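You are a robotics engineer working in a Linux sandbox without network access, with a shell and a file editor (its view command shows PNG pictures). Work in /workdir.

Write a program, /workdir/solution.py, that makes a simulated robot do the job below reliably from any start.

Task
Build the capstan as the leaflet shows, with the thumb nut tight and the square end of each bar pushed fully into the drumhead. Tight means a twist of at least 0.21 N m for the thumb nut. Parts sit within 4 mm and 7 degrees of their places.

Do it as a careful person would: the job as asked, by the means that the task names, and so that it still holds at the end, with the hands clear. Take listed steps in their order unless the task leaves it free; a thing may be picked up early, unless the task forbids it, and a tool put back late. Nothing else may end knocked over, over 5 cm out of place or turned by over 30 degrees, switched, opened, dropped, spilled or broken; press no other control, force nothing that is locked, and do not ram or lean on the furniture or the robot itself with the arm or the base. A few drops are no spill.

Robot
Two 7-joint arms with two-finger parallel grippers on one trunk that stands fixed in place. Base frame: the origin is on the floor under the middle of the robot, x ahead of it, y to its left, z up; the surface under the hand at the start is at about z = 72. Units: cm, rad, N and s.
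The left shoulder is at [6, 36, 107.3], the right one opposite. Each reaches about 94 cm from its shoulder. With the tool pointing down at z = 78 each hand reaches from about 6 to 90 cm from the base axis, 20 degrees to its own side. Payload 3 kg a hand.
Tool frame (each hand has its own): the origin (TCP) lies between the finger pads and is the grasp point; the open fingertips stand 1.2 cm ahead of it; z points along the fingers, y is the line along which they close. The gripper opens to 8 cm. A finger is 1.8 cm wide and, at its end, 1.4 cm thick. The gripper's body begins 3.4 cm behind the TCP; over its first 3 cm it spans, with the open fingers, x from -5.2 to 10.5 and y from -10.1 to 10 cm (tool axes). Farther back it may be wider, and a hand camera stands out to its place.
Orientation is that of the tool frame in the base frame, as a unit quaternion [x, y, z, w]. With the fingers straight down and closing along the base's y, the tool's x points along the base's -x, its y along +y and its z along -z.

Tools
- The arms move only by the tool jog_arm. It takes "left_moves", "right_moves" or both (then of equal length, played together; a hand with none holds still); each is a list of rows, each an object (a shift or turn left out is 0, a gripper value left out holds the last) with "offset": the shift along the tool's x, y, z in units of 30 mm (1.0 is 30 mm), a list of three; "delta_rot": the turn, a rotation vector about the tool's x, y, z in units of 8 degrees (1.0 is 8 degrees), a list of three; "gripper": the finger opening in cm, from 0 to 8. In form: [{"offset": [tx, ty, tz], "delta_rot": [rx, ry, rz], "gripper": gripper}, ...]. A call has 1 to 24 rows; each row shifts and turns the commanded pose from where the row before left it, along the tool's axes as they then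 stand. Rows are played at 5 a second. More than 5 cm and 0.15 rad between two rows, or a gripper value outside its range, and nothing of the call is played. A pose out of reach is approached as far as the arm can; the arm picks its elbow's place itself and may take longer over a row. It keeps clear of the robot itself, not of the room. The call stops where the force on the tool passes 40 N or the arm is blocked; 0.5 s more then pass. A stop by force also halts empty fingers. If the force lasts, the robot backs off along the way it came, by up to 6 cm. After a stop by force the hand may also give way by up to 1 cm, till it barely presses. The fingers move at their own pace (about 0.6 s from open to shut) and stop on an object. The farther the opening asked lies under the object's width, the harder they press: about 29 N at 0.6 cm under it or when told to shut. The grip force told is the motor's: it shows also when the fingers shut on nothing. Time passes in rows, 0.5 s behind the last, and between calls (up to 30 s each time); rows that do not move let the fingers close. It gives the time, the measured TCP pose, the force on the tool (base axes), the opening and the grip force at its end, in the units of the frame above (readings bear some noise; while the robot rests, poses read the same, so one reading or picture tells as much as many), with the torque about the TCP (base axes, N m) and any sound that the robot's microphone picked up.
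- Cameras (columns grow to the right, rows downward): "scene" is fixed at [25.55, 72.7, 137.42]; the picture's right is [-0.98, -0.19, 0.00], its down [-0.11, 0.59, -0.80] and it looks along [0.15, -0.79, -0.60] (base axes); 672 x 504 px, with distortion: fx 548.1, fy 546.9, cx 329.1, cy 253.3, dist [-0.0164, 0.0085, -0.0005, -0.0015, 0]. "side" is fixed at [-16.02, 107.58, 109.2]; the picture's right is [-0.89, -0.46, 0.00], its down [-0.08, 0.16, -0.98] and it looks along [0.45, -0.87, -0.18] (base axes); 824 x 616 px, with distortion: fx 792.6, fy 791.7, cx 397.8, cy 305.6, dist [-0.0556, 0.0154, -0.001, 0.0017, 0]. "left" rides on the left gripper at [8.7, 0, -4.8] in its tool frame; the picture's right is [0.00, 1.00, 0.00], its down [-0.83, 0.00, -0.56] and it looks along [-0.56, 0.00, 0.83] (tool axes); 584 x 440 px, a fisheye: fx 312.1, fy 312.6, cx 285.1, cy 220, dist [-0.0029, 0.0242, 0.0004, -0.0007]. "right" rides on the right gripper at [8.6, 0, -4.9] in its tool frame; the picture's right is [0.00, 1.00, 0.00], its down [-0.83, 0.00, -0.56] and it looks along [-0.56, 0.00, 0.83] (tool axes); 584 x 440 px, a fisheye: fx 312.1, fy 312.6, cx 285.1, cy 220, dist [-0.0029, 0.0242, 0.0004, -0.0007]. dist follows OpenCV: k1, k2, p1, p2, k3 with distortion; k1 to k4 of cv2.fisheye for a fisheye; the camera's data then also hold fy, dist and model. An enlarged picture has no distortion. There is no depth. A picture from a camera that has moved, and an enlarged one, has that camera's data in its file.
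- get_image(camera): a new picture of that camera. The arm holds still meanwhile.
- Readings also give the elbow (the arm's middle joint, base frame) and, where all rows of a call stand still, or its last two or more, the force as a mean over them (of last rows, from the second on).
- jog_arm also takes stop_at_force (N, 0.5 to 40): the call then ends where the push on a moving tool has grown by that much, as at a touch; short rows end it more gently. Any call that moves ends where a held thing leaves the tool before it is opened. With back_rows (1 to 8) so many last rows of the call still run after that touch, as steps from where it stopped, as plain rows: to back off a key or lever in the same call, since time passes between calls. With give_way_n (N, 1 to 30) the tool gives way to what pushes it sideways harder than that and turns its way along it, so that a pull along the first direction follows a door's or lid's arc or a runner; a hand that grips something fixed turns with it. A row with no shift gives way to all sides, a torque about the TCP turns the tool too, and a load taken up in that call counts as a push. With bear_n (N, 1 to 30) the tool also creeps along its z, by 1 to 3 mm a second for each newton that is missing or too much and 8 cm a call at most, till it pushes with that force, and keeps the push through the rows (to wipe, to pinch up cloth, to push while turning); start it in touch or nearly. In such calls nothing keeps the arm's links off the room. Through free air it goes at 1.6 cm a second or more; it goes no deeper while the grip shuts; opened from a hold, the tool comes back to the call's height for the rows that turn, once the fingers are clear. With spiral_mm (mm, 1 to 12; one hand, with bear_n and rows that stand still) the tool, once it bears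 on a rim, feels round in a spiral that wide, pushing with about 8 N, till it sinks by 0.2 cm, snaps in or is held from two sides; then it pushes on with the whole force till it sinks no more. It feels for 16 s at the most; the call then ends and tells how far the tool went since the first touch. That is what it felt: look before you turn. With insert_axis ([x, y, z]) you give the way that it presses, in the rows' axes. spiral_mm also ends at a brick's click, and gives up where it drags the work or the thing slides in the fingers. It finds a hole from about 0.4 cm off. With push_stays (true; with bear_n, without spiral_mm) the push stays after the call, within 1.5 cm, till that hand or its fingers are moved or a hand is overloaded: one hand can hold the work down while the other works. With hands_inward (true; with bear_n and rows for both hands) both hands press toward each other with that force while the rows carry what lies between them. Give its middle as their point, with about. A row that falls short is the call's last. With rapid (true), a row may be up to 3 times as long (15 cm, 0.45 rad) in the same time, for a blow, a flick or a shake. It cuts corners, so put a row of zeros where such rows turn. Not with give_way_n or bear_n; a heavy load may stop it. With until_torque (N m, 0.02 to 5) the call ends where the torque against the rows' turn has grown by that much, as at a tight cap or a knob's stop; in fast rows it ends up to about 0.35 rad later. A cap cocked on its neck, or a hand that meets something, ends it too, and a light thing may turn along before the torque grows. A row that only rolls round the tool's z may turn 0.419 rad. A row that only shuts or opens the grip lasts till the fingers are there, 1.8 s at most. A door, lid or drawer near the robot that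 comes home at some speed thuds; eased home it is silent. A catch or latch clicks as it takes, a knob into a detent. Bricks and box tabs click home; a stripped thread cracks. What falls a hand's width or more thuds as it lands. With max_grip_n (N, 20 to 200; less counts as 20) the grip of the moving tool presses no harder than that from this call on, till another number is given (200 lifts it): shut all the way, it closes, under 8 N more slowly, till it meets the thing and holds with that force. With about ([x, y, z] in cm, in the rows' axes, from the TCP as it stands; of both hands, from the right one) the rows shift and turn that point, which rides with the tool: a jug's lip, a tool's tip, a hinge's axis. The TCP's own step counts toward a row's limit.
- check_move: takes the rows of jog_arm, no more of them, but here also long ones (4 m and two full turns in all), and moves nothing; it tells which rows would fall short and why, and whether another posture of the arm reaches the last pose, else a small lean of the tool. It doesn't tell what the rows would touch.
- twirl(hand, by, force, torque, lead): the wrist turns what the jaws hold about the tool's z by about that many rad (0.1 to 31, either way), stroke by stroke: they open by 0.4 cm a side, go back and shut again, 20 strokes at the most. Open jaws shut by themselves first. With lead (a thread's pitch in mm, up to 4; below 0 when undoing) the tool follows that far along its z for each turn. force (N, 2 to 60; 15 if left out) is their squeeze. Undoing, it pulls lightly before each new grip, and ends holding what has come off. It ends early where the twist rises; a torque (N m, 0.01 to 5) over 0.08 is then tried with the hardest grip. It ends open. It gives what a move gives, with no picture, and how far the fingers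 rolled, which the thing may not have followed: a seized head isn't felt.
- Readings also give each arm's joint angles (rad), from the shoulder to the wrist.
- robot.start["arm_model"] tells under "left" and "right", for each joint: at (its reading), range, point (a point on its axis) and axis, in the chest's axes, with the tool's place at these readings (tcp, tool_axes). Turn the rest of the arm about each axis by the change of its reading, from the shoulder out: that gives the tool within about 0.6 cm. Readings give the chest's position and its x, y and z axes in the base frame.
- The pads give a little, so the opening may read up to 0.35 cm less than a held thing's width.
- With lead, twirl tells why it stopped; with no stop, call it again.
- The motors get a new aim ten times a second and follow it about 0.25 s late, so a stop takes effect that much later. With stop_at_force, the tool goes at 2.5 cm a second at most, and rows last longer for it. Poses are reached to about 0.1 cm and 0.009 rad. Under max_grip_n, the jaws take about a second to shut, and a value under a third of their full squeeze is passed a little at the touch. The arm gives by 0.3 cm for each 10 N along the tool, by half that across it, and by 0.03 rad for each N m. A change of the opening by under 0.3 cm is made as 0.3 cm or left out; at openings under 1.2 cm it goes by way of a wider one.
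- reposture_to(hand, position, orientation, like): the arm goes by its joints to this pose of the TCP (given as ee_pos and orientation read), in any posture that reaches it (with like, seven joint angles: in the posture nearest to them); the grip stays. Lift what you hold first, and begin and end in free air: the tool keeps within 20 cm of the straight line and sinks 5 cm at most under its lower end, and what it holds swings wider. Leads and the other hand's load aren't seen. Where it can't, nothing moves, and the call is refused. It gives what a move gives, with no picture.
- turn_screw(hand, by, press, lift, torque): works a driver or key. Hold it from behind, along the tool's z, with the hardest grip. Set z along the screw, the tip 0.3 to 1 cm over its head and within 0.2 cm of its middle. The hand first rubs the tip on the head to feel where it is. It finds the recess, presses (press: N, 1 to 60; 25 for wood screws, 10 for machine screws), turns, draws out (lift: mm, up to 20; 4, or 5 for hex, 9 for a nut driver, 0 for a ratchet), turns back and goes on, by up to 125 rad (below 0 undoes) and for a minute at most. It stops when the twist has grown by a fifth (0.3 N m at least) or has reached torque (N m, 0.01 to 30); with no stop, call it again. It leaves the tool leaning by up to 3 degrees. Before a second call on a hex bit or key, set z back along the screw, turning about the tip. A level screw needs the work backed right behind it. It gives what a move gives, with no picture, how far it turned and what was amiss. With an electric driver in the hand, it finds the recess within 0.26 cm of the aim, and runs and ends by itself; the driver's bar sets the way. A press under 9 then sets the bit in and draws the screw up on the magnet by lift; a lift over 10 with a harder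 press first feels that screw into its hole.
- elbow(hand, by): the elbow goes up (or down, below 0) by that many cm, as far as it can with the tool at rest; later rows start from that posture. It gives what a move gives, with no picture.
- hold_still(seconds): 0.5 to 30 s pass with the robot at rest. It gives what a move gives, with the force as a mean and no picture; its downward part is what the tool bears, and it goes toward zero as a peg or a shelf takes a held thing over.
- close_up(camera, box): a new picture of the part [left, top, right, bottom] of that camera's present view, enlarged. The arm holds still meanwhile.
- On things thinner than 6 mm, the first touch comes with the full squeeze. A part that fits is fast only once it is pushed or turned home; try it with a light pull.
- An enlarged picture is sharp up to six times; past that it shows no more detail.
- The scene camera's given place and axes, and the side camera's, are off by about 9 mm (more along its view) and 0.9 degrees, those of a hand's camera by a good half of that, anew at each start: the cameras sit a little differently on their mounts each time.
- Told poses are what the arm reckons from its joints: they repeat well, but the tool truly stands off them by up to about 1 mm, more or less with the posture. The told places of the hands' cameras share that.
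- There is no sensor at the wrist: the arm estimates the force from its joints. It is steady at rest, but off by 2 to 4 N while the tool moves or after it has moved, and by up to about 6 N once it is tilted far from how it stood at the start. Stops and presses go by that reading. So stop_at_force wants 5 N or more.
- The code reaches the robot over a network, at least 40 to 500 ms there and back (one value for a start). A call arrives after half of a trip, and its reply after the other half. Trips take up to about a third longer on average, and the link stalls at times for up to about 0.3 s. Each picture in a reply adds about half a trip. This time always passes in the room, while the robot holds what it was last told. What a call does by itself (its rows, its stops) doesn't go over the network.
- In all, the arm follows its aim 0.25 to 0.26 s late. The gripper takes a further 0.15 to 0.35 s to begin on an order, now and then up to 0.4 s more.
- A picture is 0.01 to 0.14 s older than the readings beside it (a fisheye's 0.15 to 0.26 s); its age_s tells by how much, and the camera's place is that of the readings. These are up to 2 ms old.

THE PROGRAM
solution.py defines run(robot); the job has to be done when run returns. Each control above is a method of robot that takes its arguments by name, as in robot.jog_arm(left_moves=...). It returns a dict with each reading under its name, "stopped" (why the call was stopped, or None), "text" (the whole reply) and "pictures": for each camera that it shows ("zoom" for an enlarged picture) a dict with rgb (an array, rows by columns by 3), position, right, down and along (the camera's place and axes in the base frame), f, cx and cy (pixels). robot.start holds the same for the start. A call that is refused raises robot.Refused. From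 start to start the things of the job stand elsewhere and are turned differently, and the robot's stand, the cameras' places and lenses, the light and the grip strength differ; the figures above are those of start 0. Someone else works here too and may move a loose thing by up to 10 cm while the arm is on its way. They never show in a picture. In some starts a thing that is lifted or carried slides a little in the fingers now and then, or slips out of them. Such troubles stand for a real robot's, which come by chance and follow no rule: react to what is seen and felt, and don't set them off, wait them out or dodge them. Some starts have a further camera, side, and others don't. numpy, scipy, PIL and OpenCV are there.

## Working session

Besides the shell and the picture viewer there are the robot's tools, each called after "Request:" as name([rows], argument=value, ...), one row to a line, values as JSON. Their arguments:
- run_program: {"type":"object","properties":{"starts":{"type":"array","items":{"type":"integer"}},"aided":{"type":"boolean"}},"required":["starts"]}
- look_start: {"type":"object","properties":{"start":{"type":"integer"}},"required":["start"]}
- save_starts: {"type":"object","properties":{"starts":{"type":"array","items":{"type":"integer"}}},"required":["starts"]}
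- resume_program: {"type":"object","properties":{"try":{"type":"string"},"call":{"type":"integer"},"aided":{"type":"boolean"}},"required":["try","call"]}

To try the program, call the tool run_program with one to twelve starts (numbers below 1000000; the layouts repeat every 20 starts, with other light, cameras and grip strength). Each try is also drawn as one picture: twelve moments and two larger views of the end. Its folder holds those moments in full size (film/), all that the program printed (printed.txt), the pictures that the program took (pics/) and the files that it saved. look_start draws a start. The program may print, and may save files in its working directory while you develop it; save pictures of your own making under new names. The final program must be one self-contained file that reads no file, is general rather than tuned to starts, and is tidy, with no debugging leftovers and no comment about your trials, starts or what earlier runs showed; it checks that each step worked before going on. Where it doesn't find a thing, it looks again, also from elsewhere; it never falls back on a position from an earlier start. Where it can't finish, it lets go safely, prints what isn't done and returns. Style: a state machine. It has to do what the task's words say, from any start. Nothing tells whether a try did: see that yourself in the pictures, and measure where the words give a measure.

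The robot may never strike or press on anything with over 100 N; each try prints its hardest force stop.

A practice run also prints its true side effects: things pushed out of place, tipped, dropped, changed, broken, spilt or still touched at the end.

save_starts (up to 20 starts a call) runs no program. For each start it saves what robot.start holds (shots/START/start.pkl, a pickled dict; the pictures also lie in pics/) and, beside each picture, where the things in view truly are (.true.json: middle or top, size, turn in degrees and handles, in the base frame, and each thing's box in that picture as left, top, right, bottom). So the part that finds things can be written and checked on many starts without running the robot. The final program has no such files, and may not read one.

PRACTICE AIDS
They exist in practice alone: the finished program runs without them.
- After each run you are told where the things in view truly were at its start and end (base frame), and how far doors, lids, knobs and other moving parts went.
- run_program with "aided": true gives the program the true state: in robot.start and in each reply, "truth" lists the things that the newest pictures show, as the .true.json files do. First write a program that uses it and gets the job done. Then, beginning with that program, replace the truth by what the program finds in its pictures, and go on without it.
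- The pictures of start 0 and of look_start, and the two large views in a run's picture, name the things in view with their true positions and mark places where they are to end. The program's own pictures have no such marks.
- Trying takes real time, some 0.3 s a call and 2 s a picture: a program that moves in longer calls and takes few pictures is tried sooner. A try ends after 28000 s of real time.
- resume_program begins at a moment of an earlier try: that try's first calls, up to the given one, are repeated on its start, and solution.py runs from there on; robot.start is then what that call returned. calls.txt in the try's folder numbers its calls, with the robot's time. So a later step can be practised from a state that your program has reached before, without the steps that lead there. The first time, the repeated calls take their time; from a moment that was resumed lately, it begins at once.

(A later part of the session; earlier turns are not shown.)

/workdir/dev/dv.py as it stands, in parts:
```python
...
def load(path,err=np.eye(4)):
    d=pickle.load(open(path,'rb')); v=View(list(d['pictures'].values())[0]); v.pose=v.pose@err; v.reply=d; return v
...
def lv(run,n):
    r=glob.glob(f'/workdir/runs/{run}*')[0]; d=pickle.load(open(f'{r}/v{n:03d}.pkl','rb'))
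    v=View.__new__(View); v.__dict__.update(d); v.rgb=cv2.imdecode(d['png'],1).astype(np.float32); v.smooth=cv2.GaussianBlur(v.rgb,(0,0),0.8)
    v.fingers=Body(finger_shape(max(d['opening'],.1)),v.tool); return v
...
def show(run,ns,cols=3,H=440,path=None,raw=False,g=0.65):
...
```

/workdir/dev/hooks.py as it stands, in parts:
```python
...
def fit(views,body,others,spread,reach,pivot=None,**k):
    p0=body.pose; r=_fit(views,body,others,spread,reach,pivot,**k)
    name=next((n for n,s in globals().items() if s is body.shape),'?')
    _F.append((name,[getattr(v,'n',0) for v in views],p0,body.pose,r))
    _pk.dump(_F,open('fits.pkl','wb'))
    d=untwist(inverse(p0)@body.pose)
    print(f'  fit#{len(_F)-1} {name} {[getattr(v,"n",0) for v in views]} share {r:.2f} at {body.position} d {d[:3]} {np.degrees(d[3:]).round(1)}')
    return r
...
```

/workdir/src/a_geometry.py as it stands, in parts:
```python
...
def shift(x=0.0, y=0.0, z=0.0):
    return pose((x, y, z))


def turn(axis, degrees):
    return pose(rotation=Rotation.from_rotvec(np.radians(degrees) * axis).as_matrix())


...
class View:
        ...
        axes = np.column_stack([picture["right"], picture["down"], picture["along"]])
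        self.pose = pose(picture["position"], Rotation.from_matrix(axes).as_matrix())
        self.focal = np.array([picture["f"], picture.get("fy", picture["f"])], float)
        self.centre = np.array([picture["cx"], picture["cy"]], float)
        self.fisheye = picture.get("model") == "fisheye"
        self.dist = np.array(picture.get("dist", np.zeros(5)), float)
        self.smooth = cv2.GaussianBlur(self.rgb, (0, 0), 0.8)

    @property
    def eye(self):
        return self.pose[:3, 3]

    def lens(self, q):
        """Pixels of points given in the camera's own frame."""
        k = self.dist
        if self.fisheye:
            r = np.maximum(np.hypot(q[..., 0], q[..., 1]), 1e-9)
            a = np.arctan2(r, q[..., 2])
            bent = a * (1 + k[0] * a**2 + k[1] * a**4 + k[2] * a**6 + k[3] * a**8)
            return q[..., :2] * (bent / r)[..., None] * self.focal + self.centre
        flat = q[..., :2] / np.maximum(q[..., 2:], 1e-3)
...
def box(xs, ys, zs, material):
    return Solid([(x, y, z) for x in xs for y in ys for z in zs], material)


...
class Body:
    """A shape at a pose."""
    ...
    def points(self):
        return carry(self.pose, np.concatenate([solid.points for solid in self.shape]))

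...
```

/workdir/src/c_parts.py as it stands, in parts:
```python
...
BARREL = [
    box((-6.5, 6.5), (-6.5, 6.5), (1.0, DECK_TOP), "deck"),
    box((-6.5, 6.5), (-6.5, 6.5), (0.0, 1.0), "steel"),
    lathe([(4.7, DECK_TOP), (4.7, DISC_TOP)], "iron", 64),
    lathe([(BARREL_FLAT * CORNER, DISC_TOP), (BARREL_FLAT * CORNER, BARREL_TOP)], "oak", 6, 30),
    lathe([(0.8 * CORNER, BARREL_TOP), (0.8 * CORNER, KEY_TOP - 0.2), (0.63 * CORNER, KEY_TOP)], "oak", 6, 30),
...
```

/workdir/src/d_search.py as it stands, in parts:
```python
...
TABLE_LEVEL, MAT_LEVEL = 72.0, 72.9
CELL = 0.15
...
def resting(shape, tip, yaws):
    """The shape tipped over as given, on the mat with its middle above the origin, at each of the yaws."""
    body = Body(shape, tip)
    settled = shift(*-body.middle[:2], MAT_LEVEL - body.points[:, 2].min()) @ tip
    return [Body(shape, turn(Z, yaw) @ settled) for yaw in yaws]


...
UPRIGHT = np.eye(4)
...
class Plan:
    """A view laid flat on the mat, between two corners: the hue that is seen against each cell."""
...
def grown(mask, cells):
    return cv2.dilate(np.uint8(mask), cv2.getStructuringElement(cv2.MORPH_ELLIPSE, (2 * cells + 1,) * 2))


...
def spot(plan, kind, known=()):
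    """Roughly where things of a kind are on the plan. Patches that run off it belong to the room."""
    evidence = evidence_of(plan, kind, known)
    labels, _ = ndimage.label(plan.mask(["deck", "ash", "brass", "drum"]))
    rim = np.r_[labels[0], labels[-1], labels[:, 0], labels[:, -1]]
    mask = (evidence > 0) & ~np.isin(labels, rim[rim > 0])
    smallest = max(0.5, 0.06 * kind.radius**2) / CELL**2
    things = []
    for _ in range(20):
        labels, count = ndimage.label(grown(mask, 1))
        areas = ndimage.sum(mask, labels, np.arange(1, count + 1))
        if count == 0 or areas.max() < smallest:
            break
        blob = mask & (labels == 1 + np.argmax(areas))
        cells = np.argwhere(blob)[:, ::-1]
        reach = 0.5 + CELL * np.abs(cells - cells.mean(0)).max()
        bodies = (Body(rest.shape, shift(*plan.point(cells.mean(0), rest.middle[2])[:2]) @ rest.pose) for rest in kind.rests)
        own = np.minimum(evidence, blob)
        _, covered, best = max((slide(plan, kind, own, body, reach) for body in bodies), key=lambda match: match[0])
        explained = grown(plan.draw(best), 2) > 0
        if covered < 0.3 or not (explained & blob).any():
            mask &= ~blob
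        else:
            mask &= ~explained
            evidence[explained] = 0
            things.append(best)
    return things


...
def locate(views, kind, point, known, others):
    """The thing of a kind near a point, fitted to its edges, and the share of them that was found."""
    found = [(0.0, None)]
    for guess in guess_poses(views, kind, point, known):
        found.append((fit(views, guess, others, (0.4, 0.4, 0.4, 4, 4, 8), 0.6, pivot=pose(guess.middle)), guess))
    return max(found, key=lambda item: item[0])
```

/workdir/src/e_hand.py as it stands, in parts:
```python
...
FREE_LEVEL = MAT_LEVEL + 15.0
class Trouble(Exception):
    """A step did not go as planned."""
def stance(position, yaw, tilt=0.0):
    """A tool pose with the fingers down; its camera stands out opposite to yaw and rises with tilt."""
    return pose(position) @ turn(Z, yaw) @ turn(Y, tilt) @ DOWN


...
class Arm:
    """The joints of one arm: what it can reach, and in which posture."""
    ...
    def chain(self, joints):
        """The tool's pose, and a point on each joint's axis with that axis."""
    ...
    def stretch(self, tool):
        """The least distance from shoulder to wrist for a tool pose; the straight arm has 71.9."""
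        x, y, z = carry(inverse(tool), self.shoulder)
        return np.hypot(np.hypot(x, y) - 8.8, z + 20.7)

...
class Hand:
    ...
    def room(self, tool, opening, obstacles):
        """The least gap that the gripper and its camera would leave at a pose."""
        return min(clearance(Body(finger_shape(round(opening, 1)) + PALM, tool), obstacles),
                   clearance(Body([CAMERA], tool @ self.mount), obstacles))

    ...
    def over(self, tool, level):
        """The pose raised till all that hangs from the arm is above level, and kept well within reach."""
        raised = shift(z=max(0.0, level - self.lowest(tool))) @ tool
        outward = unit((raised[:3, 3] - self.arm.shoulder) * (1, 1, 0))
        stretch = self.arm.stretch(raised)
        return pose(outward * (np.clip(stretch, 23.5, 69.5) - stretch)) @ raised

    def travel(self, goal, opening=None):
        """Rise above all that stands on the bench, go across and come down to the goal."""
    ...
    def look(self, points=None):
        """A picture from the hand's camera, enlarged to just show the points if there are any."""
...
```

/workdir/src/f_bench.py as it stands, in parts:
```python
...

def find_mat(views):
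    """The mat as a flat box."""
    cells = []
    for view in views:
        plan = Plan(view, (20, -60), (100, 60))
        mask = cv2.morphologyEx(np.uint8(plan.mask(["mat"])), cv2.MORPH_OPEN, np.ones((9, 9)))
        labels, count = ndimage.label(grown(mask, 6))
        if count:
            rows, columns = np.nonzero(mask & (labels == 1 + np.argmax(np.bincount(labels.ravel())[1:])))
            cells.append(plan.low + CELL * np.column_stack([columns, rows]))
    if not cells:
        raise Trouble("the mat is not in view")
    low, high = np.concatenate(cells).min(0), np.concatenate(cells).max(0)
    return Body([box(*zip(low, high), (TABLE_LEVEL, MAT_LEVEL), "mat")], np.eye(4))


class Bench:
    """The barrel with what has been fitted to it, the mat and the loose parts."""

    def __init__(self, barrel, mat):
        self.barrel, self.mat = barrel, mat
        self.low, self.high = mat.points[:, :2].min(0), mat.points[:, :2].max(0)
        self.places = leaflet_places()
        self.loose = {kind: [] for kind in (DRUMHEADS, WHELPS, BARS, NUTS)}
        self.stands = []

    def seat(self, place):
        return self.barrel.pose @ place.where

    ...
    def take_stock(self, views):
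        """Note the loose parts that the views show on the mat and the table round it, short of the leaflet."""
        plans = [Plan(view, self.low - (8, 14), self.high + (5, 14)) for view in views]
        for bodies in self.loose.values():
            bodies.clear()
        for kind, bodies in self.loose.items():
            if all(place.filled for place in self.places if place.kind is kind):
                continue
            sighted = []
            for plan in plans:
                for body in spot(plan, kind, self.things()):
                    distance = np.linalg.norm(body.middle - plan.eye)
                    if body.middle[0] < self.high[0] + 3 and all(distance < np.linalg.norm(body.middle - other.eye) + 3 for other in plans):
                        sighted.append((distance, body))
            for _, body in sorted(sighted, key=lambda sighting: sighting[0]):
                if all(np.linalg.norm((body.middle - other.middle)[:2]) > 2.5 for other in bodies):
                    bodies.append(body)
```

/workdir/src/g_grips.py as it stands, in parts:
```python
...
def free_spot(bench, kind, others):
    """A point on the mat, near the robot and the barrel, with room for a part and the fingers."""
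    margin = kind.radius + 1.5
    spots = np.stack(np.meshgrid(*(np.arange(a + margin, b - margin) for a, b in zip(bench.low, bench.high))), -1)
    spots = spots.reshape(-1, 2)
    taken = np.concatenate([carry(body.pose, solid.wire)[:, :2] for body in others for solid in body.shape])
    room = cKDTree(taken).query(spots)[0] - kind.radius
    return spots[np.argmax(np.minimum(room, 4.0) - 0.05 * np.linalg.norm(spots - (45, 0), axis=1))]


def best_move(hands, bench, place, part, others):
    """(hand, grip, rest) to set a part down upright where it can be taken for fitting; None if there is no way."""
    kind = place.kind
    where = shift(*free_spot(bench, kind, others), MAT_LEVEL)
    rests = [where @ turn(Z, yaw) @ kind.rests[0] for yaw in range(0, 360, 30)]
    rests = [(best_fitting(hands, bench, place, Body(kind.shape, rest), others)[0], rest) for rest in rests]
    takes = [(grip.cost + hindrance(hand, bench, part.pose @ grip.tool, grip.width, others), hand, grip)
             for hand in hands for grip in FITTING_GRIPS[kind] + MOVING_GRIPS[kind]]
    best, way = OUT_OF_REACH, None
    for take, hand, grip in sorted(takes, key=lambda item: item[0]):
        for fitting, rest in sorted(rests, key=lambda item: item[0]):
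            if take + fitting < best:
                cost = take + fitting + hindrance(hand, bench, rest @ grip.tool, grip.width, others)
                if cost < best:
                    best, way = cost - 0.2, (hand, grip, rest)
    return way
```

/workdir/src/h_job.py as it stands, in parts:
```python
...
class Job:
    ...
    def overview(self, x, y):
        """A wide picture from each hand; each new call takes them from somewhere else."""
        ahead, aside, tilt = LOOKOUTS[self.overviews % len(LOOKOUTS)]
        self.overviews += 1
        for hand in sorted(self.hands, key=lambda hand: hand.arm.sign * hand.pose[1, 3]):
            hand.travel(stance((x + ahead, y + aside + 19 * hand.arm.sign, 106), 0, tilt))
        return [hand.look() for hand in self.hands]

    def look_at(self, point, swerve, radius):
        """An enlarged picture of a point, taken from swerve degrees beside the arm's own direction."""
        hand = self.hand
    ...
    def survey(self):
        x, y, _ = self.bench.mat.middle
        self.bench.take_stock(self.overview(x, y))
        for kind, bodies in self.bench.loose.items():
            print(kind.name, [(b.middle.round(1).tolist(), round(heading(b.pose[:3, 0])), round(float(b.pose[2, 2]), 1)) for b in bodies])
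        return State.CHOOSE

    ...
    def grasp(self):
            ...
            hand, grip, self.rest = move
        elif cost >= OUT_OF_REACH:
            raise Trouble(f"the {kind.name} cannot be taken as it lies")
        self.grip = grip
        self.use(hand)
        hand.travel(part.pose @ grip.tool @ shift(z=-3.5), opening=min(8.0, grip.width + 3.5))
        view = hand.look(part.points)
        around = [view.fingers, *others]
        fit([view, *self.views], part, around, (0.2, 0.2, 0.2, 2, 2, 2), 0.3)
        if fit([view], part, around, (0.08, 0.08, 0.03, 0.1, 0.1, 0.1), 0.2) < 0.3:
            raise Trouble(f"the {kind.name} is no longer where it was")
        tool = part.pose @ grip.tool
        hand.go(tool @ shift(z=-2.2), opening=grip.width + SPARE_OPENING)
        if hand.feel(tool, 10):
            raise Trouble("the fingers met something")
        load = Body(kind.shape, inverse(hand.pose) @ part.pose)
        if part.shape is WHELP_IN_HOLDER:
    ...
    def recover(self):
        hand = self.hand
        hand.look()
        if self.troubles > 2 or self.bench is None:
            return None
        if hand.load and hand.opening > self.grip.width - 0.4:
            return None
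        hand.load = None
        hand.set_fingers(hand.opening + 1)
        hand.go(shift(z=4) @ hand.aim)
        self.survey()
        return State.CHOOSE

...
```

```bash
cd /workdir/dev && python3 -c "
from dv import *
st=pickle.load(open('/workdir/shots/19/start.pkl','rb')); A=Arm(st,'left')
print(A.stretch(stance((70.79,13.57,105.93),0,25.1)),A.stretch(stance((72,13,106),0,25)))
for j4 in (20,24,28,32,36,40): print(j4,A.stretch(A.chain(np.radians([16,58,0,j4,0,118,19]))[0]))
print(np.degrees(st['arm_model']['left']['range']).round())
show('025_start19',[15,16,59,60],cols=4,H=330,raw=True)
"; grep -v "^    t\|^  fit\|^  look" ../runs/025_start2/printed.txt | cut -c1-150 | grep "calib\|felt\|CHECK\|^no\|holes\|hold seen"
```

```text
71.97100600098581 73.22174708477893
20 71.80796128360177
24 71.91102248075536
28 71.9272123295762
32 71.85651063218968
36 71.69900574207426
40 71.45489448525072
[[-164.  164.]
 [ -99.   99.]
 [-164.  164.]
 [   6.  174.]
 [-164.  164.]
 [ -33.  179.]
 [-209.  119.]]
calibrated right 6 0.864447660395562 [ 8.57 -0.03 -4.56] [64.04  0.01 72.9 ] 90.19138015440006
calibrated left 6 0.8821265335578542 [ 8.61 -0.3  -4.94] [64.03  0.06 72.9 ] 89.89393717652617
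hold seen [-0.05 -0.04 -0.02 -0.   -0.    0.  ]
felt [-0.01  0.05 -0.06]
CHECK whelp 5 0.7719298245614035 [0.01 0.02 0.03 0.   0.   0.  ]
hold seen [ 0.01  0.    0.07 -0.    0.01 -0.  ]
felt [ 0.   -0.06  0.05]
CHECK whelp 2 0.7818181818181819 [ 0.01 -0.02  0.03  0.    0.   -0.  ]
hold seen [0.1  0.01 0.01 0.   0.   0.  ]
felt [ 0.01 -0.03  0.09]
CHECK whelp 3 0.7818181818181819 [ 0.02  0.    0.02 -0.    0.   -0.  ]
hold seen [0.09 0.04 0.06 0.01 0.01 0.01]
felt [ 0.02 -0.02  0.06]
CHECK whelp 1 0.7428571428571429 [ 0.03 -0.02  0.04 -0.    0.   -0.  ]
hold seen [ 0.06  0.01 -0.02 -0.    0.01 -0.  ]
felt [ 0.07 -0.04  0.17]
CHECK whelp 6 0.6491228070175439 [ 0.01 -0.01  0.03  0.    0.   -0.  ]
hold seen [-0.06  0.09  0.05  0.01  0.01  0.01]
felt [0.06 0.02 0.07]
CHECK whelp 4 0.7313432835820896 [ 0.03 -0.02  0.03 -0.    0.01 -0.  ]
holes -28.5 0.14991265153483935
hold seen [ 0.02 -0.02 -0.07 -0.    0.   -0.  ]
holes -1.0 0.05992650938450759
felt [ 0.06 -0.06  1.4 ]
felt [ 0.06 -0.06  1.4 ]
CHECK drumhead 0.9329758713136729 [-0.03  0.01  0.02 -0.    0.01 -0.  ]
```

View /workdir/m1.png

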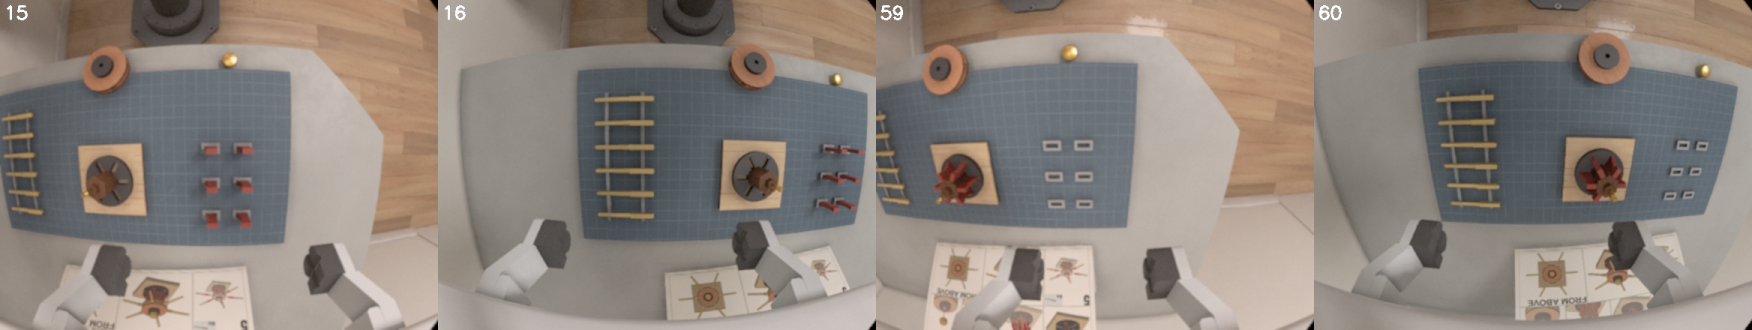

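```bash
cd /workdir && grep -A22 "^holes -1.0" runs/025_start2/printed.txt | cut -c1-330; grep -B12 "^holes -1.0" runs/025_start2/printed.txt | grep "fit\|look" | cut -c1-200; grep -n "look\|holes" runs/025_start2/printed.txt | grep -B3 "holes -28"
```

```text
holes -1.0 0.05992650938450759
    t323.9 l jog_a 6  p[64.    0.15 88.53] a[-59.1   0.2  -0.1] F[ 0. -1.  0.] M[ 0.16 -0.03  0.07] w4.13 j[30 35 2 96 -1 48 -26] 
above [ 0.06 -0.02  4.4 ]
    t328.5 l jog_a 23 {'stop_at_force': 10} p[64.04  0.15 85.53] a[-59.1   0.2  -0.1] F[-1. -3.  0.] M[ 0.23 -0.13  0.15] w4.13 j[31 38 1 96 -1 45 -27] stopped in row 20 (left hand): TOUCH
felt [ 0.06 -0.06  1.4 ]
    t330.2 l jog_a 8 {'stop_at_force': 14} p[64.04  0.15 85.53] a[-59.1   0.2  -0.1] F[-1. -2.  1.] M[ 0.21 -0.12  0.16] w4.13 j[31 38 1 96 -1 45 -27] stopped in row 5 (left hand): TOUCH
felt [ 0.06 -0.06  1.4 ]
    t335.1 l jog_a 2 {'bear_n': 12 'spiral_mm': 3 'insert_axis': [0.0 -0.0 1.0]} p[63.95  0.04 84.19] a[-59.1   0.1  -0.7] F[ 1. -2.  2.] M[0.2  0.09 0.24] w4.13 j[31 39 1 96 -1 44 -27] stopped in row 2 (left hand): it sank and bears again, or is held from two sides
      TEXT left joints allow a turn about the tool's z of: [3.665, -2.967] | the left tool went since the first touch: [-0.07, -0.1, -1.35] | stopped in row 2 (left hand): it sank and bears again, or is held from two sides; the commanded pose is now the measured one
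spiral [-0.08  0.02  0.06]
    t336.5 l jog_a 2  p[63.95  0.04 84.19] a[-59.1   0.1  -0.7] F[ 1. -2.  1.] M[0.18 0.13 0.22] w5.92 j[31 39 1 96 -1 44 -27] 
    t337.9 l jog_a 4  p[63.95  0.03 86.65] a[-59.1   0.1  -0.7] F[-0. -2. -2.] M[ 0.13 -0.06 -0.01] w5.92 j[31 37 1 96 -1 46 -27] 
    t339.4 l jog_a 2  p[63.9   0.09 89.67] a[-59.1   0.1  -0.7] F[ 2. -2.  0.] M[0.16 0.14 0.05] w8.0 j[31 34 1 96 -1 49 -27] 
  look v062 left zoom
  fit#100 BARREL [62] share 0.79 at [63.97  0.03 72.91] d [-0.03  0.01  0.05] [ 0.  -0.  -0.1]
  fit#101 DRUMHEAD [62] share 0.93 at [63.96  0.   80.52] d [-0.03  0.01  0.02] [-0.2  0.3 -0.1]
CHECK drumhead 0.9329758713136729 [-0.03  0.01  0.02 -0.    0.01 -0.  ]
STATE 339.4 call 219 real 402 cpu 33
CHOSE thumb nut 90 left [62.06 36.84 74.3 ]
    t342.0 l repos 0  p[55.4  37.07 89.23] a[ 0.7  0.2 -8.3] F[ 2. -1.  0.] M[0.12 0.12 0.05] w8.0 j[0 6 -1 144 0 21 -1] 
    t343.0 l jog_a 2  p[55.44 37.02 88.61] a[ 0.8 -0.2 -7.7] F[ 1. -2.  1.] M[0.14 0.11 0.15] w8.0 j[0 7 -1 144 1 21 -1] 
  look v063 left zoom
    t344.2 l jog_a 2  p[55.47 36.99 89.16] a[ 0.8 -0.2 -7.8] F[ 1. -2.  0.] M[0.16 0.04 0.  ] w8.0 j[0 6 -1 144 1 22 -1] 
  look v060 left zoom
  fit#98 DRUMHEAD [60] share 0.71 at [67.72 -5.97 85.4 ] d [ 0.01  0.06 -0.03] [-0.1  0.1 -0. ]
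  look v061 left zoom
  fit#99 BARREL [61] share 0.92 at [63.98  0.06 72.86] d [ 0.06  0.1  -0.01] [ 0.   0.  -0.2]
348:  look v056 right zoom
358:  look v057 left zoom
362:  look v058 left zoom
367:holes -28.5 0.14991265153483935
```

```bash
cd /workdir && python3 - <<'EOF'
p='/workdir/src/d_search.py'; s=open(p).read()
s=s.replace('''    labels, _ = ndimage.label(plan.mask(["deck", "ash", "brass", "drum"]))
''','''    labels, _ = ndimage.label(plan.mask(["deck", "ash", "brass"]))
''').replace("Patches that run off it belong to the room.","Wooden patches that run off it are the floor.")
s=s.replace('''    return max(found, key=lambda item: item[0])
''','''    share, body = max(found, key=lambda item: item[0])
    for level in (TABLE_LEVEL, MAT_LEVEL) if body else ():
        gap = body.points[:, 2].min() - level
        if abs(gap) < 0.35:
            body.pose = shift(z=-gap) @ body.pose
    return share, body
''')
open(p,'w').write(s)

p='/workdir/src/f_bench.py'; s=open(p).read()
old=s[s.index("def find_mat"):s.index("class Bench")]
new='''def find_mat(views):
    """The mat as a flat box."""
    corners = []
    for view in views:
        plan = Plan(view, (20, -60), (100, 60))
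        mask = cv2.morphologyEx(np.uint8(plan.mask(["mat"])), cv2.MORPH_OPEN, np.ones((9, 9)))
        labels, count = ndimage.label(grown(mask, 6))
        if count:
            patch = (mask > 0) & (labels == 1 + np.argmax(np.bincount(labels.ravel())[1:]))
            spans = [np.nonzero(counts > 0.25 * counts.max())[0][[0, -1]] for counts in (patch.sum(0), patch.sum(1))]
            corners.append(plan.low + CELL * np.transpose(spans))
    if not corners:
        raise Trouble("the mat is not in view")
    low, high = np.concatenate(corners).min(0), np.concatenate(corners).max(0)
    return Body([box(*zip(low, high), (TABLE_LEVEL, MAT_LEVEL), "mat")], np.eye(4))


'''
s=s.replace(old,new)
s=s.replace('''        self.low, self.high = mat.points[:, :2].min(0), mat.points[:, :2].max(0)
''','').replace('''    def seat(self, place):''','''    @property
    def bounds(self):
        return self.mat.points[:, :2].min(0), self.mat.points[:, :2].max(0)

    def seat(self, place):''').replace('''        plans = [Plan(view, self.low - (8, 14), self.high + (5, 14)) for view in views]''','''        low, high = self.bounds
        plans = [Plan(view, low - (8, 14), high + (5, 14)) for view in views]''').replace("self.high[0] + 3","high[0] + 3")
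open(p,'w').write(s)

p='/workdir/src/g_grips.py'; s=open(p).read()
s=s.replace("zip(bench.low, bench.high)","zip(*bench.bounds)")
s=s.replace('''    where = shift(*free_spot(bench, kind, others), MAT_LEVEL)
    rests = [where @ turn(Z, yaw) @ kind.rests[0] for yaw in range(0, 360, 30)]''','''    where = shift(*free_spot(bench, kind, others))
    rests = [where @ body.pose for body in resting(kind.shape, UPRIGHT, range(0, 360, 30))]''')
open(p,'w').write(s)

p='/workdir/src/h_job.py'; s=open(p).read()
s=s.replace("            hand.travel(stance((x + ahead, y + aside + 19 * hand.arm.sign, 106), 0, tilt))","            lookout = stance((x + ahead, y + aside + 19 * hand.arm.sign, 106), 0, tilt)\n            hand.travel(hand.over(lookout, FREE_LEVEL), opening=None if hand.load else 8)")
s=s.replace("        self.bench.take_stock(self.overview(x, y))\n","        views = self.overview(x, y)\n        if self.overviews == 1:\n            self.bench.mat = find_mat(views)\n            print('mat', self.bench.bounds)\n        self.bench.take_stock(views)\n")
s=s.replace("fit([view, *self.views], part, around, (0.2, 0.2, 0.2, 2, 2, 2), 0.3)","fit([view, *self.views], part, around, (0.2, 0.2, 0.2, 2, 2, 2), 0.4)")
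s=s.replace('''        hand.look()
        if self.troubles > 2 or self.bench is None:
            return None
''','''        if self.troubles > 2 or self.bench is None:
            return None
        hand.look()
''')
open(p,'w').write(s)
EOF
cd dev; python3 - <<'EOF'
from dv import *
for run in ('025_start19','025_start2','024'):
    st=pickle.load(open(sorted(glob.glob(f'/workdir/runs/{run}*/state_*.pkl'))[0],'rb'))
    V=[lv(run,n) for n in (15,16)]
    b=Bench(Body(BARREL,st['barrel']),find_mat(V)); print(np.array(b.bounds)-st['barrel'][:2,3])
    b.take_stock(V); print({k.name:len(x) for k,x in b.loose.items()})
EOF
cd ..; dev/build.sh dev/hooks.py && python3 -c "import solution"
```

```text
[[-19.456 -32.897]
 [ 13.094  32.653]]
{'drumhead': 1, 'whelp': 6, 'bar': 6, 'thumb nut': 1}
[[-19.529 -32.862]
 [ 13.171  32.838]]
{'drumhead': 1, 'whelp': 5, 'bar': 6, 'thumb nut': 0}
[[-19.449 -32.946]
 [ 13.251  32.604]]
{'drumhead': 1, 'whelp': 5, 'bar': 6, 'thumb nut': 1}
1568 solution.py
```

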